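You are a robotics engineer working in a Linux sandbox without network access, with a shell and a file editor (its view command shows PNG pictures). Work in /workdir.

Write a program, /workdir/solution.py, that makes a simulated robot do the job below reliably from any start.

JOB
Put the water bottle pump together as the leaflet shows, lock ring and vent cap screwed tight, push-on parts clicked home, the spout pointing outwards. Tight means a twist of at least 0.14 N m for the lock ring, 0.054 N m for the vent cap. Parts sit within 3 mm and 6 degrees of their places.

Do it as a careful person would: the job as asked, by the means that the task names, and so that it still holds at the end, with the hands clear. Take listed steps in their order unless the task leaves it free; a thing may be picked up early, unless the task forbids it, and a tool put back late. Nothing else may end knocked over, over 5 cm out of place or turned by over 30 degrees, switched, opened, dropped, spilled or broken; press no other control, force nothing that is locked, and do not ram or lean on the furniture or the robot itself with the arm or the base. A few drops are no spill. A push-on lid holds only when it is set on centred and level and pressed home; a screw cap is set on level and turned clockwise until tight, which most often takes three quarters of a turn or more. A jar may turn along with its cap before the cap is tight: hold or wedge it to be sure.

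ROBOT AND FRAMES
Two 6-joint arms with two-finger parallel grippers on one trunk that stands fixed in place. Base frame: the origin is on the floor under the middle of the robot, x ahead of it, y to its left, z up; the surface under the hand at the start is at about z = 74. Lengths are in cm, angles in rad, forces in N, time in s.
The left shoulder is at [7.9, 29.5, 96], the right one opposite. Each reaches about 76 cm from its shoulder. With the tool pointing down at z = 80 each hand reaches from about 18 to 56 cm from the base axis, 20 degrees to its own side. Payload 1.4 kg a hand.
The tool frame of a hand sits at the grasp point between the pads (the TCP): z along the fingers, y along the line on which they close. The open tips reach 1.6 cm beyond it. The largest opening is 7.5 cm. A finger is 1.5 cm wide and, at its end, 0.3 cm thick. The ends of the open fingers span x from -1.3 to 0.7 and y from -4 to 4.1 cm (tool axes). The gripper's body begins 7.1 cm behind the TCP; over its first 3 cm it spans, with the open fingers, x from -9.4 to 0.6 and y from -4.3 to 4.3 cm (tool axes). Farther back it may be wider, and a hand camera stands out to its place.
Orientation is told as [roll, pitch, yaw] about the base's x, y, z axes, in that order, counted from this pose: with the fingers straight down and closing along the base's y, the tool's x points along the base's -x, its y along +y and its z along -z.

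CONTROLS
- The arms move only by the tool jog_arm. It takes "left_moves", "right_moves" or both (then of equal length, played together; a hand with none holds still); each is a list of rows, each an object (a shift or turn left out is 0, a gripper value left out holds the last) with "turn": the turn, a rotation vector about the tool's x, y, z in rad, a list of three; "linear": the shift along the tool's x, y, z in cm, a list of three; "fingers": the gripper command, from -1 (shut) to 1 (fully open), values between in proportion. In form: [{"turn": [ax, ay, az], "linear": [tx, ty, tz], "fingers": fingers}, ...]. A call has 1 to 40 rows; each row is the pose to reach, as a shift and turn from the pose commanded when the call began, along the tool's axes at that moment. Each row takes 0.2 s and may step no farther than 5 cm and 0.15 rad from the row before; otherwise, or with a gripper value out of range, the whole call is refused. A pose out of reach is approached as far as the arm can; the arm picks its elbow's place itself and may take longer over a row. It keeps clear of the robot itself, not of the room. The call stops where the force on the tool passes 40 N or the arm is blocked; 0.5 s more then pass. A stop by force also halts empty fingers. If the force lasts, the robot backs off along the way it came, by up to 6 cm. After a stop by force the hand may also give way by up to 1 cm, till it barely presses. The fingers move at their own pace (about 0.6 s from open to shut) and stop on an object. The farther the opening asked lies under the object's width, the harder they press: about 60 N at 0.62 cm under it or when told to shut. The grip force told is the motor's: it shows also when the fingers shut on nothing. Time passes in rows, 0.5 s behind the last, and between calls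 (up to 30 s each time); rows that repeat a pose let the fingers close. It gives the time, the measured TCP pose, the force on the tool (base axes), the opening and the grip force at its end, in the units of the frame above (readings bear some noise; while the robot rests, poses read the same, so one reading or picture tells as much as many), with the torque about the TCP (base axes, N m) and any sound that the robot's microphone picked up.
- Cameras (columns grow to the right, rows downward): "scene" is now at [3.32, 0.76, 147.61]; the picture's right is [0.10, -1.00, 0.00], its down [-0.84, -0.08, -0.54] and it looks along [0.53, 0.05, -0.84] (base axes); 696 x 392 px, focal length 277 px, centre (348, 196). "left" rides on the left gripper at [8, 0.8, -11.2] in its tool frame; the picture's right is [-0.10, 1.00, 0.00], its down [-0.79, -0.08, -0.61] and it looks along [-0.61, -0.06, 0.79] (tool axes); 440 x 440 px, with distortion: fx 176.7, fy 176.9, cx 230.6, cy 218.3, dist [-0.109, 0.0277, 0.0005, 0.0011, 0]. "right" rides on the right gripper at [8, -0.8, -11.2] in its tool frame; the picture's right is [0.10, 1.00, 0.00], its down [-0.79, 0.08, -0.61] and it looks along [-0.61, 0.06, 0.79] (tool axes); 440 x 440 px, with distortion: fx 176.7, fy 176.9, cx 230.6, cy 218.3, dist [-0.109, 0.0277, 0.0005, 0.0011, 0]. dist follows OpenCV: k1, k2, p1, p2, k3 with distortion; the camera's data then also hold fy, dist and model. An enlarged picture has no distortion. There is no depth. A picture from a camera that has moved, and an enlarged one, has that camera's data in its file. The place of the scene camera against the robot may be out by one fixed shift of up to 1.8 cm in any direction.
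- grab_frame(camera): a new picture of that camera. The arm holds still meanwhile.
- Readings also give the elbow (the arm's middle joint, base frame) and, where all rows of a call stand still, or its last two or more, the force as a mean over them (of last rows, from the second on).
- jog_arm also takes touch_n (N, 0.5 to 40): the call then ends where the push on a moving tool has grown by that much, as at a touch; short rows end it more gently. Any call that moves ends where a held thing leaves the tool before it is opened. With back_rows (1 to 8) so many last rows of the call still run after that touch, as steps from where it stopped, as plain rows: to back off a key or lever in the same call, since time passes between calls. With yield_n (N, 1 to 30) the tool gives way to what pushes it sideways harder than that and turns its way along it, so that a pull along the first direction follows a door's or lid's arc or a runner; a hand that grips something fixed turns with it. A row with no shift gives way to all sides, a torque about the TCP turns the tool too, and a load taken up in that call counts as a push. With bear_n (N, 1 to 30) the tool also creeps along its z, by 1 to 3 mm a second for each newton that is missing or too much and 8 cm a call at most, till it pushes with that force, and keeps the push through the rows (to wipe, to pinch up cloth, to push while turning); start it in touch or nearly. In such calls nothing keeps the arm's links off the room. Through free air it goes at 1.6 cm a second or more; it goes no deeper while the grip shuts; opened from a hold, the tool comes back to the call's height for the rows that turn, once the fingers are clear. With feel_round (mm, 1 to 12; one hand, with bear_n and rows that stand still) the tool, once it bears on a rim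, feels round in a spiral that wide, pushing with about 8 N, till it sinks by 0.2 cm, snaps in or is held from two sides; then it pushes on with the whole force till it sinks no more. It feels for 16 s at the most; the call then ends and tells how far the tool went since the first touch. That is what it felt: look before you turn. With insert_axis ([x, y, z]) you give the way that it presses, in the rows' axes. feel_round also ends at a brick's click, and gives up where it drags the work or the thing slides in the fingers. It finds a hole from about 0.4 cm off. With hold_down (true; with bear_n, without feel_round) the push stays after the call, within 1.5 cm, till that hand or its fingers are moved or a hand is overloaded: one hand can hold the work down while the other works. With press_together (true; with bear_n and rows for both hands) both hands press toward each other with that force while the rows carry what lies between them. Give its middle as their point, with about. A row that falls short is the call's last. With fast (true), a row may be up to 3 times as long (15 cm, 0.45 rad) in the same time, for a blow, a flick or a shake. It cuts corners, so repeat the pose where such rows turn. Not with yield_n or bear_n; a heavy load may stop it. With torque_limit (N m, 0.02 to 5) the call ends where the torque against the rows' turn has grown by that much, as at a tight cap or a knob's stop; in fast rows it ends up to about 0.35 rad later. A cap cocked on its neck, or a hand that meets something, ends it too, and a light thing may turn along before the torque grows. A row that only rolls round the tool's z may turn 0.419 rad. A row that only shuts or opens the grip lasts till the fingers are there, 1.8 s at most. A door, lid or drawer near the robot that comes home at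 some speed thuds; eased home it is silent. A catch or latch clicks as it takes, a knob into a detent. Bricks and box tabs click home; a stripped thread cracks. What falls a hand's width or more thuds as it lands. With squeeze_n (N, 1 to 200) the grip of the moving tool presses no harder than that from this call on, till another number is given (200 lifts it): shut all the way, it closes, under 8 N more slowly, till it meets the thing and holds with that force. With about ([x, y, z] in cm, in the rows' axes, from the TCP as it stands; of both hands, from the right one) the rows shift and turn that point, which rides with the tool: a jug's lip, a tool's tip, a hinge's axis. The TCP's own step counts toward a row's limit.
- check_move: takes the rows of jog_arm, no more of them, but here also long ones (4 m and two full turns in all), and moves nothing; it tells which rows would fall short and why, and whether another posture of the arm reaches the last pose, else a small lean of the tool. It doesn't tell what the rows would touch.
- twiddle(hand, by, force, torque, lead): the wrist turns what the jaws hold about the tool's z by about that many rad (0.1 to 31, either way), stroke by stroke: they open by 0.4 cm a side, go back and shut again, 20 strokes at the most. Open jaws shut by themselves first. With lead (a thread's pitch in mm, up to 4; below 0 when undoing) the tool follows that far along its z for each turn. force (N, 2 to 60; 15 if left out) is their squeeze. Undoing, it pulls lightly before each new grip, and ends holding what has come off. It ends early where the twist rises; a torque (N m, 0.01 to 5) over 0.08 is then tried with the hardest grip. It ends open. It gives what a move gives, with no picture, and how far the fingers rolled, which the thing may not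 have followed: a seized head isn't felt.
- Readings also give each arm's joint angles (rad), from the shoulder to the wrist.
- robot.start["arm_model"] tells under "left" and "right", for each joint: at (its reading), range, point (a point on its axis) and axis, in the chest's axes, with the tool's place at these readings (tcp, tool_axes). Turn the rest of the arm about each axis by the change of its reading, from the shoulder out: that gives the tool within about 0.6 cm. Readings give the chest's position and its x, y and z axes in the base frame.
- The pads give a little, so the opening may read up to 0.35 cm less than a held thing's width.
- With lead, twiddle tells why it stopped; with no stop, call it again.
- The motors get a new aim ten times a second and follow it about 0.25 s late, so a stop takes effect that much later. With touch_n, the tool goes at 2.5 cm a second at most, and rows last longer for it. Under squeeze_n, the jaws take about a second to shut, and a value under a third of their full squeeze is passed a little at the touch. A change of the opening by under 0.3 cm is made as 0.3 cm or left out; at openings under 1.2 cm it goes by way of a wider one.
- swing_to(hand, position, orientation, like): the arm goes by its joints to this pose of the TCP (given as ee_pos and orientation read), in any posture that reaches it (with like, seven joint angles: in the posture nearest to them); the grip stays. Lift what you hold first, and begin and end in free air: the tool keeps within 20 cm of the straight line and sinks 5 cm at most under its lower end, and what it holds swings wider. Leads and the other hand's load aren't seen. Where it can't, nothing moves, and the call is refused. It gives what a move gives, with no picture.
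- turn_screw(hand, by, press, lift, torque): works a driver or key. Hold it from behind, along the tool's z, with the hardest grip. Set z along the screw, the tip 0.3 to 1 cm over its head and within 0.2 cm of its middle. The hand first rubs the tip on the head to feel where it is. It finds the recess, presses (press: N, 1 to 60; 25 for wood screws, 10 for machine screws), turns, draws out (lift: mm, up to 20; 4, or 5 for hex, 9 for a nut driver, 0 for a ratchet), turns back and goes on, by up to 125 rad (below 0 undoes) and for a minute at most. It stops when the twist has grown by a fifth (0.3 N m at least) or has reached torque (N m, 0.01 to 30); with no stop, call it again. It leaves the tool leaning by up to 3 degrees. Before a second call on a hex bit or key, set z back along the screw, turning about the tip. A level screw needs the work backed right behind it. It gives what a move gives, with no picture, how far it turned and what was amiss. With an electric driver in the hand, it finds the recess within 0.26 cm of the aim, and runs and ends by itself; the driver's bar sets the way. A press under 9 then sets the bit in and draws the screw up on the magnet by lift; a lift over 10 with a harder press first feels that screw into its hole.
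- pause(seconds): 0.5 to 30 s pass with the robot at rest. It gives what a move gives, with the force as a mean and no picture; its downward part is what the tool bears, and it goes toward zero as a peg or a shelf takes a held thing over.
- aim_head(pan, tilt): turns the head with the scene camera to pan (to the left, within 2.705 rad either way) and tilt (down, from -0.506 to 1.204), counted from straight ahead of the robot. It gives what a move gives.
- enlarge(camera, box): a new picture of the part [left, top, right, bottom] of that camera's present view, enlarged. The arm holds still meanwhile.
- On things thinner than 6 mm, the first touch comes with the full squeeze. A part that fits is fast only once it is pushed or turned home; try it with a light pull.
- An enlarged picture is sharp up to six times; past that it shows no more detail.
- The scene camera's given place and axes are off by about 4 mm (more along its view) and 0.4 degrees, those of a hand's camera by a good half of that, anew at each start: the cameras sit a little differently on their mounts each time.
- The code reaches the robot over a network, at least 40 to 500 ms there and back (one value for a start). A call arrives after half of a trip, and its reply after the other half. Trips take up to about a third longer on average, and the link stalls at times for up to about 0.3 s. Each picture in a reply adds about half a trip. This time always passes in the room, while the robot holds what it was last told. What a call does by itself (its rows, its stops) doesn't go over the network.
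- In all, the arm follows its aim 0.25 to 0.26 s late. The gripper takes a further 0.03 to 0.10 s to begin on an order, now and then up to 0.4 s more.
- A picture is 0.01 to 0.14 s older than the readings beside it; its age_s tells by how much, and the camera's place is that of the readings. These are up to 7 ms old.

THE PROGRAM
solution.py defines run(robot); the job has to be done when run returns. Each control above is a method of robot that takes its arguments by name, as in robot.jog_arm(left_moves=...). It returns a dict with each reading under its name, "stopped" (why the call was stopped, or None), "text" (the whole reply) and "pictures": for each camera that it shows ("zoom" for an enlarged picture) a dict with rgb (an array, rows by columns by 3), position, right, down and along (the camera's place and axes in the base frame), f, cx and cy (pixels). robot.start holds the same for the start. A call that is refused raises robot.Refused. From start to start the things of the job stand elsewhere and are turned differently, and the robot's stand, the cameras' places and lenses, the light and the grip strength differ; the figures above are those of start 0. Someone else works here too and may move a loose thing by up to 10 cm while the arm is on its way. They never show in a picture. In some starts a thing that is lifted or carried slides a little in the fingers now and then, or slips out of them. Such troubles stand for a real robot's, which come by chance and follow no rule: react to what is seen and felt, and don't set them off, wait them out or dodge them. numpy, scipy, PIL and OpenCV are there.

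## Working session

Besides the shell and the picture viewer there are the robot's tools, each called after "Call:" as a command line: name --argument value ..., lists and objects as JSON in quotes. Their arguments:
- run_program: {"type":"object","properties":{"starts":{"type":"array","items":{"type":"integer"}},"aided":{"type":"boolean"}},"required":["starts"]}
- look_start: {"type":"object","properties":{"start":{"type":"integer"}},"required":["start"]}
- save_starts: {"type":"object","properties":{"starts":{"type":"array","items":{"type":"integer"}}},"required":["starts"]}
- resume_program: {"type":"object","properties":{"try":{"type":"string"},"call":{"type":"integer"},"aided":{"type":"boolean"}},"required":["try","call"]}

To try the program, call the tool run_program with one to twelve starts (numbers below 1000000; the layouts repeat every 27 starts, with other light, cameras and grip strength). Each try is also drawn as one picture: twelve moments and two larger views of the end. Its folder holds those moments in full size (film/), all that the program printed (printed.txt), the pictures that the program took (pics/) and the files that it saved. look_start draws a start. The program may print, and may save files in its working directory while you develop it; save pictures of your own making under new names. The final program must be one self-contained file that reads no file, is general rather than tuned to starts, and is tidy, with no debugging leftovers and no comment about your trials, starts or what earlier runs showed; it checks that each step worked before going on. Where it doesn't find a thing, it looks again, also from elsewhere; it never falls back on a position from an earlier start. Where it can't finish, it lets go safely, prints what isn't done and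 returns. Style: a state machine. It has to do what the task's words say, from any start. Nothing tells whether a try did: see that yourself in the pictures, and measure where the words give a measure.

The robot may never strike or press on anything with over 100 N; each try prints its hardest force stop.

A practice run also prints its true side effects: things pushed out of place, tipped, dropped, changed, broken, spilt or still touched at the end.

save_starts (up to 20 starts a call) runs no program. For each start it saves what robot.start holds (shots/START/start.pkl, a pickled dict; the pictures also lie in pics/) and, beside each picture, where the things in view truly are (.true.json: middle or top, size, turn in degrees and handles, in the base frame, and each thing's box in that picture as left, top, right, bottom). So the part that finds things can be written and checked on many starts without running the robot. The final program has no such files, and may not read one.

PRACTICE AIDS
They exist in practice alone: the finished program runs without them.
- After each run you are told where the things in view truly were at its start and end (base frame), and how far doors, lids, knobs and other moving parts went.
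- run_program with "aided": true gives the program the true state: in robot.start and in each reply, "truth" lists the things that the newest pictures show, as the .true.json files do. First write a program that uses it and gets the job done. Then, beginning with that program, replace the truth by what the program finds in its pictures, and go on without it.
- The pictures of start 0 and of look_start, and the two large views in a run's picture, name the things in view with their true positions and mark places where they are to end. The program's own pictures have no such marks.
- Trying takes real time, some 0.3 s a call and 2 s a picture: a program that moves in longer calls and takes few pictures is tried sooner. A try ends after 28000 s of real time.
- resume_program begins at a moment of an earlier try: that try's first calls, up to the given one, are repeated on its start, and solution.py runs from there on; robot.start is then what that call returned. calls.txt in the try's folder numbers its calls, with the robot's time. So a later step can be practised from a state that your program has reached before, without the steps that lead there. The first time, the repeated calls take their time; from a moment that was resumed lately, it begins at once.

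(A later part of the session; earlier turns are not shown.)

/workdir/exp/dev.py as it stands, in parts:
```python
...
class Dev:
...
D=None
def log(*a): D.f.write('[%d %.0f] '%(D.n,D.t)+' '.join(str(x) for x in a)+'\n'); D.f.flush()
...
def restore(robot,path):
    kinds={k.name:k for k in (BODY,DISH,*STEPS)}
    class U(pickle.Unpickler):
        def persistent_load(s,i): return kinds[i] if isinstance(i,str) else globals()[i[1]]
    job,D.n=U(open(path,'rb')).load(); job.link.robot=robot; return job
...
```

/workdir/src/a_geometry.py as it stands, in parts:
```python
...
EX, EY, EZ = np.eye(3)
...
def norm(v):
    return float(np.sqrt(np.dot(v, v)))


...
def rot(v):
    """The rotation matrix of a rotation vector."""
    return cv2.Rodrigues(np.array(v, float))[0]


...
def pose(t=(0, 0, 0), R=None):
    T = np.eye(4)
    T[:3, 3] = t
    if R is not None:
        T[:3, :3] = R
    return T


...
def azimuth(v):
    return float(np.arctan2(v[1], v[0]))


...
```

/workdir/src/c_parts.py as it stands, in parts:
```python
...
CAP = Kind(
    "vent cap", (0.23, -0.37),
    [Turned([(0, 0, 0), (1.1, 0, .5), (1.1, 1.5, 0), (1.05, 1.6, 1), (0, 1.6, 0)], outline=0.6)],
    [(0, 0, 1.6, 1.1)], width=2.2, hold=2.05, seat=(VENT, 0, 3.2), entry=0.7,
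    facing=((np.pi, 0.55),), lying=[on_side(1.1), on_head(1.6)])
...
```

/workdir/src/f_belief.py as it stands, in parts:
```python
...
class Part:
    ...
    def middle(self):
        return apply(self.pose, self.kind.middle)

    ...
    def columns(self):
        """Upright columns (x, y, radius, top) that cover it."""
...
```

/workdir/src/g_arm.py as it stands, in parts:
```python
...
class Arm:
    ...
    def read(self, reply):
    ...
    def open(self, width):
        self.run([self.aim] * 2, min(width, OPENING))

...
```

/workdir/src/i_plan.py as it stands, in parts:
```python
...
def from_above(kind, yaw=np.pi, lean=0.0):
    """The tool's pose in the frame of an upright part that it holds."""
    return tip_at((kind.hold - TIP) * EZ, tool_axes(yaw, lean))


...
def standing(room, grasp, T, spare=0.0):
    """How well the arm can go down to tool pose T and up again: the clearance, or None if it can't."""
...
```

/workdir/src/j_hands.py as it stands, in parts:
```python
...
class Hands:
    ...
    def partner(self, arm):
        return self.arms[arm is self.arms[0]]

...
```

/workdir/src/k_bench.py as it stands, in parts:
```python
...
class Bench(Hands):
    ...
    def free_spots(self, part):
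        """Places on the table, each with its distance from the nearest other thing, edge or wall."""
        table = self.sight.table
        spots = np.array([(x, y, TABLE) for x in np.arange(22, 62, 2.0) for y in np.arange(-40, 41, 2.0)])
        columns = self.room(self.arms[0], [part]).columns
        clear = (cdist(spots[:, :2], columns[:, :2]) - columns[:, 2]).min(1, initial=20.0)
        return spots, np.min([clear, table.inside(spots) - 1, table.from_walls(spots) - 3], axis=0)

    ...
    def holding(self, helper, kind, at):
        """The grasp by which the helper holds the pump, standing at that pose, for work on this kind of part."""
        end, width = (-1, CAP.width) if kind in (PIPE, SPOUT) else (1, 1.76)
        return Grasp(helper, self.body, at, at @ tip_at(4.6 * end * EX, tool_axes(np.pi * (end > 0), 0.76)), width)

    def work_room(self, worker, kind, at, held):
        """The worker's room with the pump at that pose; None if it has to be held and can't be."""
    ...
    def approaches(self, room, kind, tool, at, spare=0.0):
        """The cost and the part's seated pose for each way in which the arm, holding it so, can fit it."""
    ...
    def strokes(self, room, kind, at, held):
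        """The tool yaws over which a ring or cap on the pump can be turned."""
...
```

```bash
cd /workdir; cat src/k_bench.py src/l_fit.py; cat exp/dev.py exp/e13.py
```

```text
# ---------------------------------------------------------------- arranging things
# The pump is light. For work on one of its arms, and for tightening, the other hand holds it by an arm.

RING_LEAN = -0.4        # the working hand leans away from the holding one


class Bench(Hands):
    """Decides where things are put, and gets a part into the hand that fits it."""

    def free_spots(self, part):
        """Places on the table, each with its distance from the nearest other thing, edge or wall."""
        table = self.sight.table
        spots = np.array([(x, y, TABLE) for x in np.arange(22, 62, 2.0) for y in np.arange(-40, 41, 2.0)])
        columns = self.room(self.arms[0], [part]).columns
        clear = (cdist(spots[:, :2], columns[:, :2]) - columns[:, 2]).min(1, initial=20.0)
        return spots, np.min([clear, table.inside(spots) - 1, table.from_walls(spots) - 3], axis=0)

    def staging(self, part, taker):
        """Free places (cost, spot), the best first, from which that arm can take the part easily."""
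        spots, clear = self.free_spots(part)
        clear -= part.kind.radius
        reach = np.linalg.norm((spots - taker.chain.points[0])[:, :2], axis=1)
        pump = 20.0 if part is self.body or not self.body.known else np.linalg.norm(spots - self.body.middle, axis=1)
        cost = np.maximum(abs(reach - 37) - 5, 0) / 4 + np.maximum(5 - clear, 0) + np.maximum(19 - pump, 0) / 3
        usable = np.flatnonzero((clear > 1.5) & (reach > 25) & (reach < 49) & (pump > 9))
        return [(cost[i], spots[i]) for i in usable[np.argsort(cost[usable])]]

    def placing(self, grasp, part, places):
        """The cost and pose of the best place (cost, spot, turn or None) at which the grasp can set the part down."""
        arm, T = grasp.arm, grasp.rest
        room, best, tried = self.room(arm, [part], alone=True), (np.inf, None), 0
        for cost, spot, given in places:
            if cost >= best[0] or tried > 12:
                break
            ahead = azimuth(spot - arm.chain.points[0]) - tool_yaw(T @ grasp.tool)
            for turn in [ahead + t for t in (0, 0.6, -0.6, 1.2, -1.2)] if given is None else [given]:
                R = rot(turn * EZ)
                place = pose(spot + R @ (T[:3, 3] - (*apply(T, part.kind.middle)[:2], TABLE)), R @ T[:3, :3])
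                if arm.joints_for(grasp.above(place @ grasp.tool), 0.08) is not None:
                    tried += 1
                    clear = standing(room, grasp, place @ grasp.tool)
                    if clear is not None and cost + 2.5 - clear < best[0]:
                        best = (cost + 2.5 - clear, place)
        return None if best[1] is None else best

    def move(self, part, places):
        """Carries a part to one of these places. Tells if there was a way."""
        grasp, place = self.choose_grasp(part, lambda grasp: self.placing(grasp, part, places))
        if grasp is not None:
            self.pick(part, grasp)
            self.put_down(grasp.arm, place)
        return grasp is not None

    # ------------------------------------------------------------ where the pump has to stand

    def holding(self, helper, kind, at):
        """The grasp by which the helper holds the pump, standing at that pose, for work on this kind of part."""
        end, width = (-1, CAP.width) if kind in (PIPE, SPOUT) else (1, 1.76)
        return Grasp(helper, self.body, at, at @ tip_at(4.6 * end * EX, tool_axes(np.pi * (end > 0), 0.76)), width)

    def work_room(self, worker, kind, at, held):
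        """The worker's room with the pump at that pose; None if it has to be held and can't be."""
        room = self.room(worker, [self.body, self.parts[kind]], alone=True)
        if held:
            grasp = self.holding(self.partner(worker), kind, at)
            q = grasp.arm.joints_for(at @ grasp.tool)
            if q is None:
                return None
            room.other = grasp.arm.beads(q, grasp.opening)
        return room

    def approaches(self, room, kind, tool, at, spare=0.0):
        """The cost and the part's seated pose for each way in which the arm, holding it so, can fit it."""
        found = []
        for turn in np.arange(24) * np.pi / 12 if kind.round else [0]:
            place = kind.seat @ pose(R=rot(turn * EZ))
            if kind.allows(tool_yaw(place @ tool)):
                down, up = (room.arm.joints_for(lifted(at @ place, h) @ tool, 0.1 + spare) for h in (0, kind.entry + 4.5))
                if down is not None and up is not None:
                    clear = min(2.5, *(room.clearance(q, kind.width + 1.5) for q in (down, up)))
                    if clear > 0.5 + 5 * spare:
                        found.append((2.5 - clear + 0.5 * abs(down[5]) + 3 * abs(down[4] - np.pi / 2), place))
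        return sorted(found, key=lambda f: f[0])

    def strokes(self, room, kind, at, held):
        """The tool yaws over which a ring or cap on the pump can be turned."""
        centre, yaw = apply(at @ kind.seat, (kind.hold - TIP) * EZ), azimuth(-at[:3, 0])
        if kind is CAP:
            return sweep(room, centre, 0.0, yaw, CAP.facing[0][1], CAP.width + 1.2)
        if held:
            return sweep(room, centre, RING_LEAN, yaw, 0.5, OPENING)
        return sweep(room, centre, 0.0, azimuth(centre - room.arm.chain.points[0]), 2.0, OPENING)

    def can_work(self, worker, kind, at, held, spare=0.0):
        """Whether that arm can do this step with the pump standing at that pose."""
        room = self.work_room(worker, kind, at, held)
        if room is None:
            return False
        if held:
            grasp = self.holding(self.partner(worker), kind, at)
            around = self.room(grasp.arm, [self.body], alone=True)
            around.columns[:, 2] += 8 * spare
            if standing(around, grasp, at @ grasp.tool, spare) is None:
                return False
        if kind in (RING, CAP) and len(self.strokes(room, kind, at, held)) < (7 if held else 16) + 30 * spare:
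            return False
        return kind is RING and held or bool(self.approaches(room, kind, from_above(kind), at, spare))

    def stations(self, kinds, held):
        """Places (cost, spot, turn) for the pump at which one arm can do all these steps."""
        spots, clear = self.free_spots(self.body)
        options, found, now = [], [], azimuth(self.body.pose[:3, 0])
        for worker in self.arms:
            own, other = ((spots - arm.chain.points[0])[:, :2] for arm in (worker, self.partner(worker)))
            near, far = np.linalg.norm(own, axis=1), np.linalg.norm(other, axis=1)
            cost = np.maximum(11 - clear, 0) / 2 + np.maximum(abs(near - 38) - 4, 0) / 3
            cost += np.maximum(abs(far - 50) - 6, 0) / 3 if held else np.maximum(far - 44, 0) / 10
            for i in np.flatnonzero((clear > 7) & (near > 27) & (near < 48)):
                yaw = azimuth(other[i]) + np.pi * (kinds[0] in (RING, CAP))
                options += [(cost[i] + abs(t), worker, spots[i], yaw + t)
                            for t in (np.arange(-0.9, 1, 0.3) if held else [now - yaw])]
        for cost, worker, spot, yaw in sorted(options, key=lambda option: option[0])[:1500]:
            at = pose(spot, rot(yaw * EZ))
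            if all(self.can_work(worker, kind, at, held, spare=0.1) for kind in kinds):
                found.append((cost, apply(at, BODY.middle * (1, 1, 0)), yaw - now if held else None))
                if len(found) >= 30:
                    break
        return found

    def station(self, kinds, held):
        """The arms that can do the first of these steps. If there is none, it moves the pump instead."""
        workers = [arm for arm in self.arms if self.can_work(arm, kinds[0], self.body.pose, held)]
        if workers and (held or self.body.fitted or any(self.can_work(arm, RING, self.body.pose, False) for arm in workers)):
            return workers
        places = self.stations(kinds, held) or self.stations(kinds[:1], held)
        halfway = [(cost, spot, wrap(turn) / 2) for cost, spot, turn in places if turn is not None]
        nearer = [(cost, spot, None) for arm in self.arms for cost, spot in self.staging(self.body, arm)
                  if norm(spot - self.body.middle) > 8]
        if not any(self.move(self.body, way) for way in (places, halfway, sorted(nearer, key=lambda p: p[0]))):
            raise Setback("no place for the pump")
        return []

    # ------------------------------------------------------------ bringing a part

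    def meeting(self, giver, part, tool):
        """The cost, the part's upright pose in the air and the taker's grasp for handing the part over."""
        kind, taker, best = part.kind, self.partner(giver), (np.inf, None, None)
        if tool[0 if kind is SPOUT else 2, 0] > -0.8:       # the giver's fingers must widen away from the taker's
            return None
        hand = from_above(kind) if kind is SPOUT else from_above(kind, azimuth(tool[:3, 2]))
        own, rooms = [giver.chain.points[0], taker.chain.points[0]], [self.room(a, [part], True) for a in (giver, taker)]
        for z, x, y in [(z, x, y) for z in (84, 88, 91) for x in (36, 42, 31) for y in (6, 13, 0)]:
            spot = np.array([x, taker.sign * y, z])
            for lead in (0, 0.35, -0.35, 0.7, -0.7):
                T = pose(spot, rot((azimuth(spot - own[0]) + lead - azimuth(tool[:3, 2])) * EZ))
                grasp = Grasp(taker, part, pose(TABLE * EZ), pose(TABLE * EZ) @ hand, kind.width)
                q, back = (giver.joints_for(T @ tool @ pose(-d * EZ), 0.15) for d in (0, 5))
                if q is not None and back is not None:
                    clear = min(rooms[0].clearance(j, 4.0) for j in (q, back))
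                    if clear > 2 and standing(rooms[1], grasp, T @ hand, 0.06) is not None:
                        cost = (z - 84) / 5 + abs(lead) + 0.5 * abs(taker.joints_for(T @ hand)[5])
                        best = min(best, (cost, T, grasp), key=lambda b: b[0])
            if best[0] < 1.2 + (z - 84) / 5:
                break
        return None if best[1] is None else (best[0], best[1:])

    def hand_over(self, giver):
        """Turns what the hand holds upright, and lets the other hand take it from above."""
        part = giver.load
        self.sight.look(giver, part)
        plan = self.meeting(giver, part, inv(part.local))
        if plan is None:
            raise Setback(f"the {part.kind.name} can't be handed over as it is held")
        T, grasp = plan[1]
        self.travel(giver, giver.joints_for(T @ inv(part.local)))
        if not self.sight.look(giver, part) | self.sight.look(self.sight.head, part):
            raise Setback(f"the {part.kind.name} can't be seen in the hand")
        self.take(part, grasp)
        self.release(giver, 1.6)
        giver.slide_to(giver.pose @ pose(-5 * EZ))
        self.check_load(grasp.arm)
        self.park(giver)

    def fetch(self, part, workers, held):
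        """Gets the part into the hand of one of these arms, which it returns, or else brings it nearer."""
        kind, at = part.kind, self.body.pose
        rooms = {arm: self.work_room(arm, kind, at, held) for arm in workers}

        def fitting(grasp):
            if grasp.arm in workers and grasp.slant < (1.0 if kind is BALL else 0.25):
                return next(iter(self.approaches(rooms[grasp.arm], kind, grasp.tool, at)), None)
            return None

        def passing(grasp):
            return self.meeting(grasp.arm, part, grasp.tool) if self.partner(grasp.arm) in workers else None

        grasp, _ = self.choose_grasp(part, fitting if part.upright else passing)
        if grasp is not None:
            self.pick(part, grasp)
            if grasp.rest[2, 2] > 0.9:
                return grasp.arm
            self.hand_over(grasp.arm)
            return self.partner(grasp.arm)
        places = []
        for arm in workers if part.upright else map(self.partner, workers):
            axis = azimuth(part.pose[:3, 0 if kind is SPOUT else 2]) + np.pi * (kind is SPOUT and part.upright)
            for cost, spot in self.staging(part, arm)[:60]:
                ahead = azimuth(spot - arm.chain.points[0])
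                places += [(cost, spot, None)] if kind.round and part.upright else [
                    (cost + abs(t) / 2, spot, ahead + t - axis) for t in (0, 0.7, -0.7, 1.3, -1.3)]
        if not self.move(part, sorted(places, key=lambda place: place[0])):
            raise Setback(f"no way to bring the {kind.name}")
        return None


# ---------------------------------------------------------------- fitting parts

PITCH = {RING: 0.3, CAP: 0.2}
PUSHES = (14, 22, 28, 33)


class Fitter(Bench):
    """Sets parts on the pump, pushes them home and screws them tight."""

    holder = None

    def look_at_both(self, camera, part):
        seen = self.sight.look(camera, self.body, least=0.45)
        return self.sight.look(camera, part, least=0.45) and seen

    def off_seat(self, part):
        """How far the part is beside and above its seat, and how far it is tilted or turned."""
        T = inv(self.body.pose @ part.kind.seat) @ part.pose
        return norm(T[:2, 3]), T[2, 3], angle_between(T[:3, 2], EZ) if part.kind.round else norm(rotvec(T[:3, :3]))

    # ------------------------------------------------------------ holding the pump

    def hold(self, helper, kind):
        """Stands the fingertips on the table, either side of one of the pump's arms, and grips that arm."""
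        grasp = self.holding(helper, kind, self.body.pose)
        self.reach(self.body, grasp)
        self.holder, helper.grasp = helper, grasp
        helper.bear(apply(helper.pose, (FINGER_EDGE, 0, TIP)), 12)
        helper.shut(200)
        if abs(helper.width - grasp.width) > 0.4:
            raise Setback("the pump isn't held")
        self.body.loosen(variance(0.2, 0.2, 0, 0, 0, 0.04))

    def let_go(self):
        helper, self.holder = self.holder, None
        if helper is not None:
            helper.open(helper.grasp.opening)
            helper.relax()
            self.lift(helper, helper.grasp.rise)
            self.body.loosen(variance(0.2, 0.2, 0, 0, 0, 0.04))

    # ------------------------------------------------------------ setting a part on

    def approach(self, arm, held):
        """Brings what the hand holds over its seat. Returns its seated pose in the body's frame."""
        part = arm.load
        room = self.work_room(arm, part.kind, self.body.pose, held)
        ways = room and self.approaches(room, part.kind, inv(part.local), self.body.pose)
        if not ways:
            raise Setback(f"the {part.kind.name} can't be fitted as it is held")
        place = ways[0][1]
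        self.travel(arm, arm.joints_for(lifted(self.body.pose @ place, part.kind.entry + 4) @ inv(part.local), 0.03))
        return place

    def land(self, arm, target, below=0.0):
        """Lands the held part at the pose that target() gives from the latest pictures, and that much lower."""
        part = arm.load

        def look(camera):
            if not self.sight.look(camera, self.body, least=0.45):
                raise Lost(self.body)
            self.check_load(arm)
            if not self.sight.look(camera, part, least=0.45):
                raise Setback(f"the {part.kind.name} can't be seen in the hand")

        look(arm)
        arm.slide_to(lifted(target(), 1.5) @ inv(part.local))
        for attempt in range(5):
            T = lifted(target(), -below / 2)
            if not arm.hover(T @ inv(part.local), T[:3, 3], 0.05 + 0.02 * attempt, height=HOVER + below / 60) and attempt:
                break
            look(arm)
            if attempt == 0:
                self.look_at_both(self.sight.head, part)
        T = lifted(target(), -below)
        arm.descend(T @ inv(part.local), T[:3, 3])

    def lower(self, arm, place, height):
        """Sinks the held part, along the line of its seat, to this height over it."""
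        part, T = arm.load, self.body.pose @ place
        for _ in range(4):
            depth = self.off_seat(part)[1] - height
            if depth > 0.1:
                middle = lifted(T, height + max(depth - 1.3, 0))
                arm.sink(middle @ inv(part.local), middle[:3, 3], min(depth, 1.3))

    def push(self, arm, point):
        """Pushes down harder and harder. Tells if something clicked home."""
        self.link.heard = ""
        for force in PUSHES:
            arm.bear(point, force)
            arm.relax()
            if re.search("heard:.*(snap|click)", self.link.heard):
                return True
        return False

    def leave(self, arm):
        """Lets the part go where it is on the pump."""
        part = arm.load
        T = part.pose
        self.release(arm, 1.2)
        part.put(T, self.body, variance(0.1, 0.1, 0.4, 0.05, 0.05, 0.05))

    def hook(self, arm, place):
        """Passes the lock ring's lip over the bellows, whose top it only just clears."""
        ring, bellows = arm.load, self.parts[BELLOWS]
        shift = -0.03 * unit((arm.chain.points[0] - bellows.middle) * (1, 1, 0))

        def target():
            return pose(apply(bellows.pose, 6.15 * EZ) + shift - 1.55 * EZ, (self.body.pose @ place)[:3, :3])

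        for _ in range(5):
            self.land(arm, target, below=0.7)
            before = ring.local.copy()
            self.look_at_both(arm, ring)
            pivot = ring.parent.pose[:3, :3] @ gap(ring.local, before)[3:]
            if (inv(bellows.pose) @ ring.pose)[2, 3] + 1.55 < 5.75 and norm(pivot) < 0.04:
                return
            arm.slide_to(lifted(arm.pose, 2))
        raise Setback("the lock ring catches on the bellows")

    def set_on(self, arm, held):
        """Puts what the hand holds on the pump; a push-on part is pushed home. Tells if it clicked."""
        part, clicked = arm.load, False
        kind, place = part.kind, self.approach(arm, held)
        if held:
            self.hold(self.partner(arm), kind)
        if kind is RING:
            self.hook(arm, place)
            self.lower(arm, place, 1.4)
        else:
            self.land(arm, lambda: lifted(self.body.pose @ place, kind.entry))
        if kind is BELLOWS:
            self.lower(arm, place, 0.0)
        if kind in (CAGE, PIPE, SPOUT, TOP, CAP):
            self.lower(arm, place, kind.entry - 0.4)
        if kind in (CAGE, PIPE, SPOUT, TOP):
            arm.shut(200)
            clicked = self.push(arm, part.pose[:3, 3])
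        self.leave(arm)
        return clicked

    # ------------------------------------------------------------ screwing

    def stroke(self, arm, part, yaws, lean, width, squeeze, press):
        """Turns back with open fingers, grips the part, turns it clockwise and opens again. Returns the twist."""
        centre = part.pose[:3, 3] + (part.kind.hold - TIP) * EZ
        now = yaws[0] + wrap(tool_yaw(arm.pose) - np.mean(yaws)) + np.mean(yaws) - yaws[0]
        arm.circle(centre, lean, np.linspace(now, yaws[0], 2 + int(abs(now - yaws[0]) / 0.1))[1:])
        arm.shut(squeeze)
        if abs(arm.width - part.kind.width) > 0.4:
            raise Lost(part)
        arm.circle(centre, lean, yaws, press)
        twist = arm.wrench[5] / 100
        arm.relax()
        arm.open(width)
        return twist


import pickle,time,traceback,os
np.set_printoptions(precision=2,suppress=True,linewidth=200)
class Dev:
    def __init__(s): s.f=open('log.txt','w'); s.n=0; s.k=0; s.ims=[]; s.t=0; s.truth={}; s.rec=[]; s.t0=time.time(); s.sheets=0; s.job=None
D=None
def log(*a): D.f.write('[%d %.0f] '%(D.n,D.t)+' '.join(str(x) for x in a)+'\n'); D.f.flush()
_call=Link.call
def call(self,name,**k):
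    r=_call(self,name,**k); D.n+=1; D.t=r.get('time_s',D.t)
    for t in r.get('truth') or []: D.truth[t['name']]=t
    if 'left_ee_pos' in r:
        D.rec.append((D.n,name,{a:b for a,b in k.items() if not a.endswith('moves')},{a:b for a,b in r.items() if a not in('pictures','truth')},[(a.aim.copy(),a.q.copy(),a.pose) for a in self.arms]))
        extra=[l for l in r['text'].split('\n') if l.strip() and not l.startswith(('time_s','left_','right_','left joints','right joints','chest','head pan','truth'))]
        if r['stopped'] or extra: log('   REPLY',name,r['stopped'],' | '.join(extra)[:300])
    return r
Link.call=call
def overlay(view,things,screens,label,size=260):
    im=(255*(view.rgb[:,:,::-1]/255.)**.75).astype(np.uint8); L=Outline(view,things,screens)
    u=np.vstack([view.project(things[0][1][:3,3])[None],L.pixels]); c=(u.min(0)+u.max(0))/2; w=max((u.max(0)-u.min(0)).max()/2*1.15+10,50)
    s=size/(2*w)*(1 if view.camera.side=='scene' else -1); M=np.array([[s,0,size/2-s*c[0]],[0,s,size/2-s*c[1]]])
    im=cv2.warpAffine(im,M,(size,size),flags=cv2.INTER_CUBIC if abs(s)>1 else cv2.INTER_AREA)
    for p in L.pixels@M[:,:2].T+M[:,2]: cv2.circle(im,tuple((p*16).round().astype(int).tolist()),6,(0,255,0),-1,cv2.LINE_AA,4)
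    cv2.putText(im,label,(3,12),0,.42,(0,255,255),1,cv2.LINE_AA); os.makedirs('ov',exist_ok=True); cv2.imwrite('ov/%03d.png'%D.k,im)
_fit=Sight.fit
def fit_(self,view,part,reach=0.):
    f=_fit(self,view,part,reach); D.k+=1; d=gap(f.T,part.pose); D.fit=f
    log('  fit#%d'%D.k,view.camera.side[0],part.kind.name,'%.2f'%f.score,f.count,d[:3],np.degrees(d[3:]).round(1))
    overlay(view,[(s,f.T@a) for s,a in part.shapes()],self.screens(view.camera,part),'%d %s %s %.2f'%(D.k,view.camera.side[0],part.kind.name,f.score))
    if KEEP:
        v={k:x for k,x in view.__dict__.items() if k not in('camera','planes','directed')}
        pickle.dump((v,view.camera.side,part.kind.name,part.pose,f.T,[(k.name,a) for k,a in part.members()],[(a.pose,a.width) for a in self.link.arms]),open('ov/%03d.pkl'%D.k,'wb'))
    return f
Sight.fit=fit_
KEEP=True
def traced(cls,*names):
    for name in names:
        def wrap_(fn,name):
            def g(self,*a,**k):
                log(name,*[x.kind.name if isinstance(x,Part) else x.side if isinstance(x,Arm) else '%s %.2f'%(x.arm.side,x.slant) if isinstance(x,Grasp) else '' for x in a])
                return fn(self,*a,**k)
            return g
        if hasattr(cls,name): setattr(cls,name,wrap_(getattr(cls,name),name))
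traced(Hands,'take','put_down','calibrate','park')
def miss_of(arm,T,point):
    return np.r_[apply(arm.pose@inv(T),point)-point,np.degrees(gap(arm.pose,T)[3:])]
_hover=Arm.hover
def hover_(self,T,point,*a,**k):
    n=D.n; r=_hover(self,T,point,*a,**k); q,m=self.nearest(T,point,np.arange(6)==1,np.ones(6))
    log('  hover',self.side[0],D.n-n,'calls; miss',m[:3],np.degrees(m[3:]).round(1),'up %.0f'%(1000*(q[1]-self.q[1])),'lag',((self.aim-self.q)*1000).round().astype(int)); return r
Arm.hover=hover_
_desc=Arm.descend
def desc_(self,T,point,*a,**k):
    r=_desc(self,T,point,*a,**k); log('  descend',miss_of(self,T,point),'F',self.wrench.round()); return r
Arm.descend=desc_
def checkpoint(job,name):
    r=job.link.robot; job.link.robot=None; kinds={k:k.name for k in (BODY,DISH,*STEPS)}
    class P(pickle.Pickler):
        def persistent_id(s,o): return o.name if isinstance(o,Kind) else ('cls',o.__name__) if isinstance(o,type) and globals().get(o.__name__) is o else None
    with open('cp_%s.pkl'%name,'wb') as f: P(f).dump((job,D.n))
    job.link.robot=r; log('CHECKPOINT',name,D.n)
def restore(robot,path):
    kinds={k.name:k for k in (BODY,DISH,*STEPS)}
    class U(pickle.Unpickler):
        def persistent_load(s,i): return kinds[i] if isinstance(i,str) else globals()[i[1]]
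    job,D.n=U(open(path,'rb')).load(); job.link.robot=robot; return job
def report(job):
    for p in job.parts.values():
        t=D.truth.get(p.kind.name)
        if t and p.local is not None: log('  truth',p.kind.name,p.middle-t['centre'])
def dev_run(robot,fn):
    global D
    D=Dev()
    for t in robot.start.get('truth') or []: D.truth[t['name']]=t
    try: fn(robot)
    except Exception: log(traceback.format_exc()); print('EXC',traceback.format_exc()[-300:])
    pickle.dump(D.rec,open('rec.pkl','wb')); log('real %.0f s'%(time.time()-D.t0))
traced(Fitter,'hold','let_go','approach','land','hook','station','hand_over','pick','reach','push','leave')
def tr(H,n):
    b,r=D.truth['pump body'],D.truth[n]; return 'body %d rel %d z %.2f tilt %s'%(b['yaw'],(r['yaw']-b['yaw'])%360,r['foot_top_z'][0]-74,r['tilt'])
def main(robot):
    H=restore(robot,'/workdir/runs/023_start0/cp_atring.pkl'); H.__class__=Fitter; S=H.sight; L,R=H.arms; b=H.body
    ring=H.parts[RING]; yaw=azimuth(b.pose[:3,0])
    log(H.stroke(L,ring,yaw+np.linspace(.4,-.4,9),-.4,7.5,20,0)); S.look(S.head,b); log(tr(H,'lock ring'))
    L.slide_to(L.pose@pose(-8*EZ)); H.park(L); H.holder=R; R.grasp=H.holding(R,PIPE,b.pose); H.let_go()
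    p=H.parts[CAP]
    while True:
        for a in H.arms: H.park(a)
        S.find(); t=time.time(); w=H.station([CAP],True); log('station',[a.side for a in w],time.time()-t)
        if w:
            arm=H.fetch(p,w,True)
            if arm: break
    checkpoint(H,'capheld')
    H.set_on(arm,True); H.look_at_both(arm,p); log(H.off_seat(p),tr(H,'vent cap')); checkpoint(H,'capon')
def run(robot): dev_run(robot,main)
```

```bash
cd /workdir; cat src/h_sight.py; cat exp/common.py exp/e2.py
```

```text
# ---------------------------------------------------------------- seeing

class Head:
    """The scene camera."""

    side = "scene"

    def __init__(self, link, belief):
        link.call("aim_head", pan=0.0, tilt=1.03)
        self.lens = {k: v for k, v in link.call("grab_frame", camera="scene")["pictures"]["scene"].items() if k != "rgb"}
        self.errors = np.zeros(6)
        belief.start(self, variance([1.0] * 3, [0.007] * 3))

    def believed(self, told=None):
        return nudged(camera_frame(self.lens) if told is None else told, self.errors)

    def terms(self, point):
        return [(self, lever(self.believed()[:3, 3], point))]

    def correct(self, step):
        self.errors += step


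def tints(rgb):
    """log(red / green), log(blue / green) and log brightness of each pixel."""
    logs = np.log(cv2.GaussianBlur(rgb.astype(np.float32), (0, 0), 0.6) + 8)
    return np.dstack([logs[..., 0] - logs[..., 1], logs[..., 2] - logs[..., 1], logs.max(2)])


class Table:
    """The table top in a picture of the scene camera: its colour, its near edge and what stands tall on it."""

    CELL = 0.5
    TALL = 28.0
    CHEST = 21.0        # the robot's chest hides what is nearer

    def __init__(self, view, screens):
        x, y = np.meshgrid(np.arange(8, 100, self.CELL), np.arange(-80, 80, self.CELL), indexing="ij")
        self.cells = np.dstack([x, y, np.full_like(x, TABLE)])
        pixels = view.project(self.cells)
        coarse = hidden(screens, self.cells[::2, ::2].reshape(-1, 3), view.eye).reshape(x[::2, ::2].shape)
        covered = ndimage.binary_dilation(coarse, iterations=2).repeat(2, 0).repeat(2, 1)
        seen = view.inside(pixels) & ~covered
        top = view.sample(tints(view.rgb), pixels)
        middle = top[seen & (abs(x - 46) < 12) & (abs(y) < 36)]
        self.wood = np.median(middle[middle[:, 2] > np.percentile(middle[:, 2], 30)], axis=0)
        top -= self.wood
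        self.inward, self.edge = self.near_edge(top[..., 2], seen & (abs(y) < 50) & (x > self.CHEST))
        foreign = (np.hypot(top[..., 0], top[..., 1]) > 0.11) & seen & (self.inside(self.cells) > 6)
        foreign = ndimage.uniform_filter(foreign.astype(float), 5) > 0.5
        foreign = ndimage.binary_fill_holes(foreign)
        core = ndimage.distance_transform_edt(np.pad(foreign, 12, mode="edge"))[12:-12, 12:-12] * self.CELL > 5.5
        self.tall = foreign & (ndimage.distance_transform_edt(~core) * self.CELL < 8)
        self.small = foreign & ~self.tall & (top[..., 2] > -0.5)
        self.wall_distance = ndimage.distance_transform_edt(~self.tall) * self.CELL

    def near_edge(self, light, seen):
        """The innermost of the sharp straight steps from dark to light, as a direction and a distance."""
        slope = np.dstack(np.gradient(light))[seen]
        found = [(0.3, self.CHEST, 0.0)]
        for angle in np.radians(np.arange(-56, 57)):
            d = ((self.cells[seen] @ heading(angle) + 100) / self.CELL).astype(int)
            count = np.bincount(d)
            step = np.bincount(d, np.clip(slope @ heading(angle)[:2] / 0.12, -1, 1)) / np.maximum(count, 90)
            distance = (np.arange(len(step)) + 0.5) * self.CELL - 100
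            step[distance > 40] = 0
            found += [(step[i], distance[i], angle) for i in np.flatnonzero(step == ndimage.maximum_filter1d(step, 7))]
        best, _, angle = max(found)
        return heading(angle), max(d for step, d, a in found if abs(a - angle) < 0.02 and step >= 0.6 * best)

    def inside(self, points):
        return np.asarray(points) @ self.inward - self.edge

    def from_walls(self, points):
        index = ((np.asarray(points)[..., :2] - self.cells[0, 0, :2]) / self.CELL).round().astype(int)
        index = np.clip(index, 0, np.array(self.tall.shape) - 1)
        return self.wall_distance[index[..., 0], index[..., 1]]

    def account_for(self, view, parts):
        """Makes columns (x, y, radius, top) of the small things that are none of the parts."""
        outlines = [apply(part.pose, part.skin()) for part in parts]
        self.edge = min([self.edge] + [(p @ self.inward).min() - 1.5 for p in outlines])
        shadows = np.vstack([view.eye + (p - view.eye) * (TABLE - view.eye[2]) / (p[:, 2:] - view.eye[2])
                             for p in outlines])
        labels, count = ndimage.label(ndimage.binary_closing(self.small, iterations=2))
        self.strangers = np.zeros((0, 4))
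        for i in range(count):
            cells = self.cells[labels == i + 1]
            centre = cells.mean(0)
            if len(cells) > 12 and np.linalg.norm(shadows - centre, axis=1).min() > 3.5:
                radius = min(np.linalg.norm(cells - centre, axis=1).max(), 8) + 0.5
                self.strangers = np.vstack([self.strangers, (*centre[:2], radius, TABLE + min(1.3 * radius, 8))])

    def spots(self, view, kind, raised):
        """Places on the table that have the colour of this kind of part, the likeliest first."""
        t = tints(view.rgb) - self.wood
        along = t[..., :2] @ unit(kind.colour) / norm(kind.colour)
        across = abs(t[..., :2] @ unit([kind.colour[1], -kind.colour[0]])) / norm(kind.colour)
        white = norm(kind.colour) < 0.25
        match = (along > 0.55) & (along < 1.7) & (across < 0.42 * along) & (t[..., 2] > (-0.45 if white else -1.1))
        labels, _ = ndimage.label(ndimage.binary_closing(match, iterations=2) | match)
        found = []
        for i, box in enumerate(ndimage.find_objects(labels)):
            rows, columns = np.nonzero(labels[box] == i + 1)
            if not 4 <= len(rows) <= 2000:
                continue
            pixels = np.c_[columns + box[1].start, rows + box[0].start]
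            place = view.on_plane(pixels.mean(0), TABLE + raised + min(kind.middle[2], kind.width / 2))
            if self.inside(place) < -10 or self.from_walls(place) == 0 or place[0] > 85 or abs(place[1]) > 65:
                continue
            size = 4 * np.sqrt(np.linalg.eigvalsh(np.cov(pixels.T)) + 0.3) * norm(place - view.eye) / view.f
            colour = np.median(t[pixels[:, 1], pixels[:, 0], :2], axis=0)
            miss = norm(np.log(size / (kind.across, 1.7 * kind.radius))) + norm(colour - kind.colour) / norm(kind.colour)
            found.append((miss, place))
        return [place for miss, place in sorted(found, key=lambda f: f[0]) if miss < 2]


class Sight:
    """Takes pictures, fits parts to them and hands the results to the belief."""

    def __init__(self, link, belief, parts):
        self.link, self.belief, self.parts = link, belief, parts
        self.head = Head(link, belief)
        self.table = None

    def zoom(self, camera, point=None, radius=0.0):
        """An enlarged picture round a point; without one, the camera's whole view."""
        lens = camera.lens
        size = np.array([696, 392] if camera is self.head else [440, 440])
        centre, half = size / 2, size / 2
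        if point is not None:
            c = apply(inv(camera.believed()), point)
            x = c[:2] / max(c[2], 1.0)
            k1, k2 = lens.get("dist", (0, 0))[:2]
            r2 = min(x @ x, 2.0)
            half = half * np.clip(radius / norm(c) * lens["f"] / half[1], 1 / 6, 1)
            centre = np.clip(x * (1 + k1 * r2 + k2 * r2 * r2) * lens["f"] + (lens["cx"], lens["cy"]), half, size - half)
        box = np.r_[centre - half, centre + half].round().astype(int).tolist()
        view = View(self.link.call("enlarge", camera=camera.side, box=box)["pictures"]["zoom"])
        view.camera, view.frame = camera, camera.believed(view.told)
        return view

    def screens(self, camera, part=None):
        """What may hide the part from that camera."""
        screens = [screen for arm in self.link.arms for screen in arm.screens(arm is camera)]
        for other in self.parts if part else ():
            if other is not part and other.known and other not in part.fitted:
                if norm(other.middle - part.middle) < other.kind.radius + part.kind.radius + 5:
                    screens.append((other.kind.shape, other.pose))
        return screens

    def calibrate_lens(self, arm):
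        """Finds how the camera sits on the hand, from the open fingertips. Tells if it saw them."""
        view = self.zoom(arm, apply(arm.pose, -0.3 * EZ), 5.0)
        view.frame = inv(arm.reading) @ view.told
        tips = [(FINGERTIPS, np.eye(4))]
        starts = [T for d in (-0.6, 0, 0.6) for T in slide(view, tips, pose(d * unit(view.eye)), 0.8, count=1)]
        fit = max((refine(view, tips, T, spread(0.3, 0.0005)) for T in starts), key=lambda f: f.score)
        if fit.score > 0.55:
            arm.mount_error = fit.T
        return fit.score > 0.55

    def freedom(self, part):
        """How far the part may have got, unseen, from where it was: a covariance in its parent's frame."""
        if part.parent is None:
            return variance(1.0, 1.0, 0, 0, 0, 0 if part.kind.round and part.upright else 0.15)
        if isinstance(part.parent, Arm):
            return variance(0.4, 0.05, 0.4, 0.03, 0.15, 0.05)
        return variance(0.15, 0.15, 0.5, 0.08, 0.08, 0.1)

    def fit(self, view, part, reach=0.0):
        """The best fit of the part within reach of where it is believed to be."""
        view.frame = view.camera.believed(view.told)
        T, shapes, screens = part.pose, part.shapes(), self.screens(view.camera, part)
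        H = self.belief.rows(part, view.camera, T[:3, 3])
        known = H @ self.belief.cov @ H.T
        turn = twice(np.eye(3) if part.parent is None else part.parent.pose[:3, :3])
        prior = np.linalg.inv(2 * known + turn @ self.freedom(part) @ turn.T + variance([0.03] * 3, [0.006] * 3))
        best = refine(view, shapes, T, prior, screens)
        reach, spin = max(reach, 3 * np.sqrt(np.trace(known[:3, :3]))), min(3 * np.sqrt(known[5, 5]), np.pi)
        if best.score < 0.72:
            starts = slide(view, shapes, T, reach + 0.5, screens)
            if part.parent is None:
                starts += [set_down(part.kind, start, view.eye) for start in starts]
            elif isinstance(part.parent, Arm) and best.score < 0.6:
                pads = part.parent.pose @ pose(EZ)
                starts += [pads @ pose(R=rot(a * EY)) @ inv(pads) @ T for a in (0.13, -0.13, 0.28, -0.28, 0.45, -0.45)]
            for start in starts:
                other = refine(view, shapes, start, prior, screens, expected=T)
                best = other if other.score > best.score + 0.04 and other.count > 0.6 * best.count else best
        if spin > 0.4 and not part.kind.round:
            starts = [nudged(best.T, a * np.eye(6)[5]) for a in np.arange(-spin, spin, 0.2)]
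            rough = sorted((refine(view, shapes, S, prior, screens, (4, 2), T) for S in starts), key=lambda f: -f.score)
            best = max(best, *(refine(view, shapes, f.T, prior, screens, (2, 1.3, 0.9), T) for f in rough[:4]),
                       key=lambda f: f.score)
        best.pull = (best.info + prior) @ gap(best.T, T)
        return best

    def measure(self, view, part, reach=0.0, least=0.5):
        """Fits the part and takes the result in. Tells if the part was seen."""
        fit = self.fit(view, part, reach)
        if fit.score < least or fit.count < 25:
            return False
        sight = part.middle - view.eye
        pixel = norm(sight) / view.f
        bias = variance([0.6 * pixel] * 3, [0.006 + 0.7 * pixel / part.kind.radius] * 3)
        bias[:3, :3] += np.outer(sight, sight) * (0.002 + 0.4 * pixel / (part.kind.width / 2)) ** 2
        A = lever(part.middle, part.pose[:3, 3])
        damp = np.linalg.inv(np.eye(6) + fit.info @ A @ bias @ A.T)
        info, pull = damp @ fit.info, damp @ fit.pull
        H = self.belief.rows(part, view.camera, part.pose[:3, 3])
        surprise = pull @ np.linalg.solve(info + info @ H @ self.belief.cov @ H.T @ info + 1e-6 * np.eye(6), pull)
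        if surprise > 25:
            part.loosen(self.freedom(part))
        self.belief.update(H, info, pull)
        return True

    def look(self, camera, part, reach=0.0, least=0.5):
        """One picture of one part."""
        points = apply(part.pose, part.skin())
        middle = (points.min(0) + points.max(0)) / 2
        view = self.zoom(camera, middle, np.linalg.norm(points - middle, axis=1).max() + 0.5 + reach)
        return self.measure(view, part, reach, least)

    def survey(self):
        view = self.zoom(self.head)
        self.table = Table(view, self.screens(self.head))
        return view

    def identify(self, view, part, place, screens):
        """The best fit of a part at rest near a place."""
        view.frame = view.camera.believed(view.told)
        kind, shapes, best = part.kind, part.shapes(), Fit(None, 0.0, 0, None)
        H = self.belief.rows(Fixed, view.camera, place)
        doubt = H @ self.belief.cov @ H.T
        rests = [np.eye(4), *kind.lying]
        for rest in rests[::-1] if kind in (PIPE, SPOUT) else rests:
            level = abs(rest[2, 2]) > 0.97
            prior = np.linalg.inv(doubt + variance(2, 2, 0.03, [0.003 if level else 0.02] * 2, 0.3))
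            tries = []
            for yaw in [0] if kind.round and level else np.arange(16) * np.pi / 8:
                T = pose(R=rot(yaw * EZ)) @ rest
                T[:3, 3] += np.r_[place[:2] - apply(T, kind.middle)[:2], TABLE]
                for start in slide(view, shapes, T, 2.0 + len(part.fitted) / 4, count=2 if kind.round and level else 1):
                    tries.append(refine(view, shapes, start, prior, blurs=(7, 3.5)))
            for rough in sorted(tries, key=lambda f: -f.score)[:4]:
                fit = refine(view, shapes, rough.T, prior, screens, blurs=(3, 1.5, 1, 0.9))
                best = fit if fit.score > best.score and fit.count > 30 else best
            if best.score > 0.68 and kind is not SPOUT:
                break
        return best

    def close_up(self, camera, place, radius, views):
        """An enlarged picture that shows this place: one of the views, or a new one."""
        for view in views:
            if view.inside(view.project(place), radius / norm(place - view.eye) * view.f):
                return view
        views.append(self.zoom(camera, place, max(9.0, radius + 1)))
        return views[-1]

    def search(self, part, whole, views):
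        """Looks for a part by its colours and its outline. Tells if it was found."""
        taken = [p for p in self.parts if p.local is not None and p.parent is None and p is not part]
        sought = [(part.kind, 0.0)] + [(p.kind, p.local[2, 3]) for p in part.fitted if p.kind in (BALL, RING)]
        spots = [place for kind, raised in sought[::-1] for place in self.table.spots(whole, kind, raised)
                 if all(norm((p.middle - place)[:2]) > p.kind.across / 2 + 0.3 for p in taken)]
        best, best_view = Fit(None, 0.52, 0, None), None
        for place in spots[:5]:
            view = self.close_up(whole.camera, place, part.kind.radius + 1.5 + len(part.fitted) / 2, views)
            fit = self.identify(view, part, place, self.screens(whole.camera))
            best, best_view = (fit, view) if fit.score > best.score else (best, best_view)
            if best.score > 0.68:
                break
        if best_view is not None:
            part.rest(set_down(part.kind, best.T, best_view.eye), within=2.0)
            self.measure(best_view, part)
        return best_view is not None

    def find(self):
        """Checks with the scene camera where the loose parts are, and searches for those that aren't there."""
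        whole, views = self.survey(), []
        loose = [p for p in self.parts if p.parent is None]
        for part in loose:
            if part.local is not None:
                points = apply(part.pose, part.skin())
                if hidden(self.screens(self.head, part), points, whole.eye).mean() < 0.4:
                    view = self.close_up(self.head, points.mean(0), np.ptp(points, axis=0).max() / 2 + 0.5, views)
                    if not self.measure(view, part, least=0.6):
                        part.local = None
        for part in loose:
            if part.local is None:
                self.search(part, whole, views)
        self.table.account_for(whole, [p for p in loose if p.local is not None])


class Fixed:
    """Anything that is known without error."""

    @staticmethod
    def terms(point):
        return []


def set_down(kind, T, eye):
    """The resting pose on the table that is nearest to T, as seen from eye."""
    rest = max([np.eye(4), *kind.lying], key=lambda r: r[2, :3] @ T[2, :3])
    R = T[:3, :3] @ rest[:3, :3].T
    down = pose(R=rot(EZ * np.arctan2(R[1, 0] - R[0, 1], R[0, 0] + R[1, 1]))) @ rest
    d = T[:3, 3] - eye
    down[:3, 3] = eye + d * (TABLE + rest[2, 3] - eye[2]) / d[2]
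    return down

traced(Bench,'move','fetch')
def rel(H,part):
    T=inv(H.body.pose@part.kind.seat)@part.pose
    return '%s off seat %s tilt %.1f'%(part.kind.name,T[:3,3],np.degrees(angle_between(T[:3,2],EZ)))
def seat(H,arm,part):
    T=part.pose; H.release(arm,1.0); arm.slide_to(lifted(arm.pose,3.5))
    part.put(H.body.pose@part.kind.seat,H.body,variance([.1,.1,.3],[.05]*3))
    H.look_at_both(arm,part); log(rel(H,part)); H.body.fitted.append(part)
def get(H,p,arm,f):
    for i in range(5):
        try:
            if H.fetch(p,arm,f): return
        except Setback as e:
            log('SETBACK',e)
            for a in H.arms: H.park(a)
            H.sight.find()
    raise Exception('not got')

def main(robot):
    H=Hands(robot); S=H.sight
    for a in H.arms: a.follow([a.home])
    loose=[H.parts[k] for k in (SEAL,DISH,CAGE,RING,CAP,TOP,SPOUT,BELLOWS,BODY,PIPE)]
    log('missing',[p.kind.name for p in S.find(loose)]); report(H); log(S.table.strangers)
    dish,ball=H.parts[DISH],H.parts[BALL]; ball.put(lifted(dish.pose,.4),dish,variance([.03]*3,[.01]*3)); dish.fitted.append(ball)
    for a in H.arms: log(H.calibrate(a),a.mount_error[:3,3],a.errors[:15]*1000,a.errors[21:]); report(H)
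    H.park(H.arms[1]); S.find([]); log(S.head.errors)
    checkpoint(H,'cal')
    body=H.body; place=pose((37,11,TABLE),rot(EZ*np.radians(-160)))
    def cost(g):
        c=standing(H.room(g.arm,[body],alone=True),g,place@g.tool)
        return None if c is None else (2.5-c,None)
    g,_=H.choose_grasp(body,cost); H.take(body,g,20); H.lift(g.arm,4); S.look(g.arm,body); H.put_down(g.arm,g,place); S.look(g.arm,body)
    checkpoint(H,'body')
def run(robot): dev_run(robot,main)
```

```bash
cd /workdir; rm -rf runs/024_start0/ov runs/024_start0/pics; du -sh runs; 
python - <<'E'
import re
s=open('exp/dev.py').read()
s=s.replace("""def call(self,name,**k):
    r=_call""","""LIMIT=1500
class TooLong(BaseException): pass
def call(self,name,**k):
    D.made=getattr(D,'made',0)+1
    if D.made>LIMIT: raise TooLong()
    r=_call""")
s=s.replace("except Exception: log(traceback","except BaseException: log(traceback")
open('exp/dev.py','w').write(s)
E
cat > off.py <<'E'
import glob,os
_src=''.join(open(f).read() for f in sorted(glob.glob('/workdir/src/*.py')))+open('/workdir/exp/dev.py').read()
exec(compile(_src,'all','exec'),globals())
os.makedirs('/workdir/tmp/o',exist_ok=True); os.chdir('/workdir/tmp/o'); D=Dev()
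def parked(H):
    for a in H.arms: a.q=a.home.copy(); a.aim=a.q.copy(); a.width=7.5
E
cat > tmp/t1.py <<'E'
exec(open('/workdir/off.py').read())
H=restore(None,'/workdir/runs/023_start0/cp_atring.pkl'); H.__class__=Fitter; parked(H); L,R=H.arms
print([(p.kind.name,p.middle.round(1)) for p in H.parts.values() if p.local is not None and p.parent is None])
spots,clear=H.free_spots(H.body); print((clear>7).sum(),clear.max())
import collections
cnt=collections.Counter()
for worker in H.arms:
    own,other=((spots-a.chain.points[0])[:,:2] for a in (worker,H.partner(worker)))
    near=np.linalg.norm(own,axis=1)
    for i in np.flatnonzero((clear>7)&(near>27)&(near<48)):
        for t in np.arange(-.9,1,.3):
            at=pose(spots[i],rot((azimuth(other[i])+np.pi+t)*EZ)); kind=CAP; spare=.1
            room=H.work_room(worker,kind,at,True)
            if room is None: cnt['noroom']+=1; continue
            g=H.holding(H.partner(worker),kind,at); ar=H.room(g.arm,[H.body],alone=True); ar.columns[:,2]+=.8
            if standing(ar,g,at@g.tool,spare) is None: cnt['standing']+=1; continue
            n=len(H.strokes(room,kind,at,True))
            if n<10: cnt['strokes%d'%n]+=1; continue
            if not H.approaches(room,kind,from_above(kind),at,spare): cnt['appr']+=1; continue
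            cnt['ok']+=1
print(cnt)
E
time python tmp/t1.py
```

```text
583M	runs
[('pump body', array([35.4, 10.5, 76.9])), ('dish', array([44.7, 17.3, 74.5])), ('vent cap', array([ 41.5, -12.9,  74.8])), ('riser pipe', array([40. , -2.6, 74.8])), ('spout', array([33. ,  1. , 74.7])), ('press top', array([ 49.9, -25.9,  75. ]))]
243 20.0
Counter({'noroom': 722, 'standing': 387, 'strokes4': 82, 'strokes2': 9, 'strokes3': 7, 'strokes1': 2, 'strokes0': 2})
real	0m2.909s
user	0m2.939s
sys	0m0.058s
```

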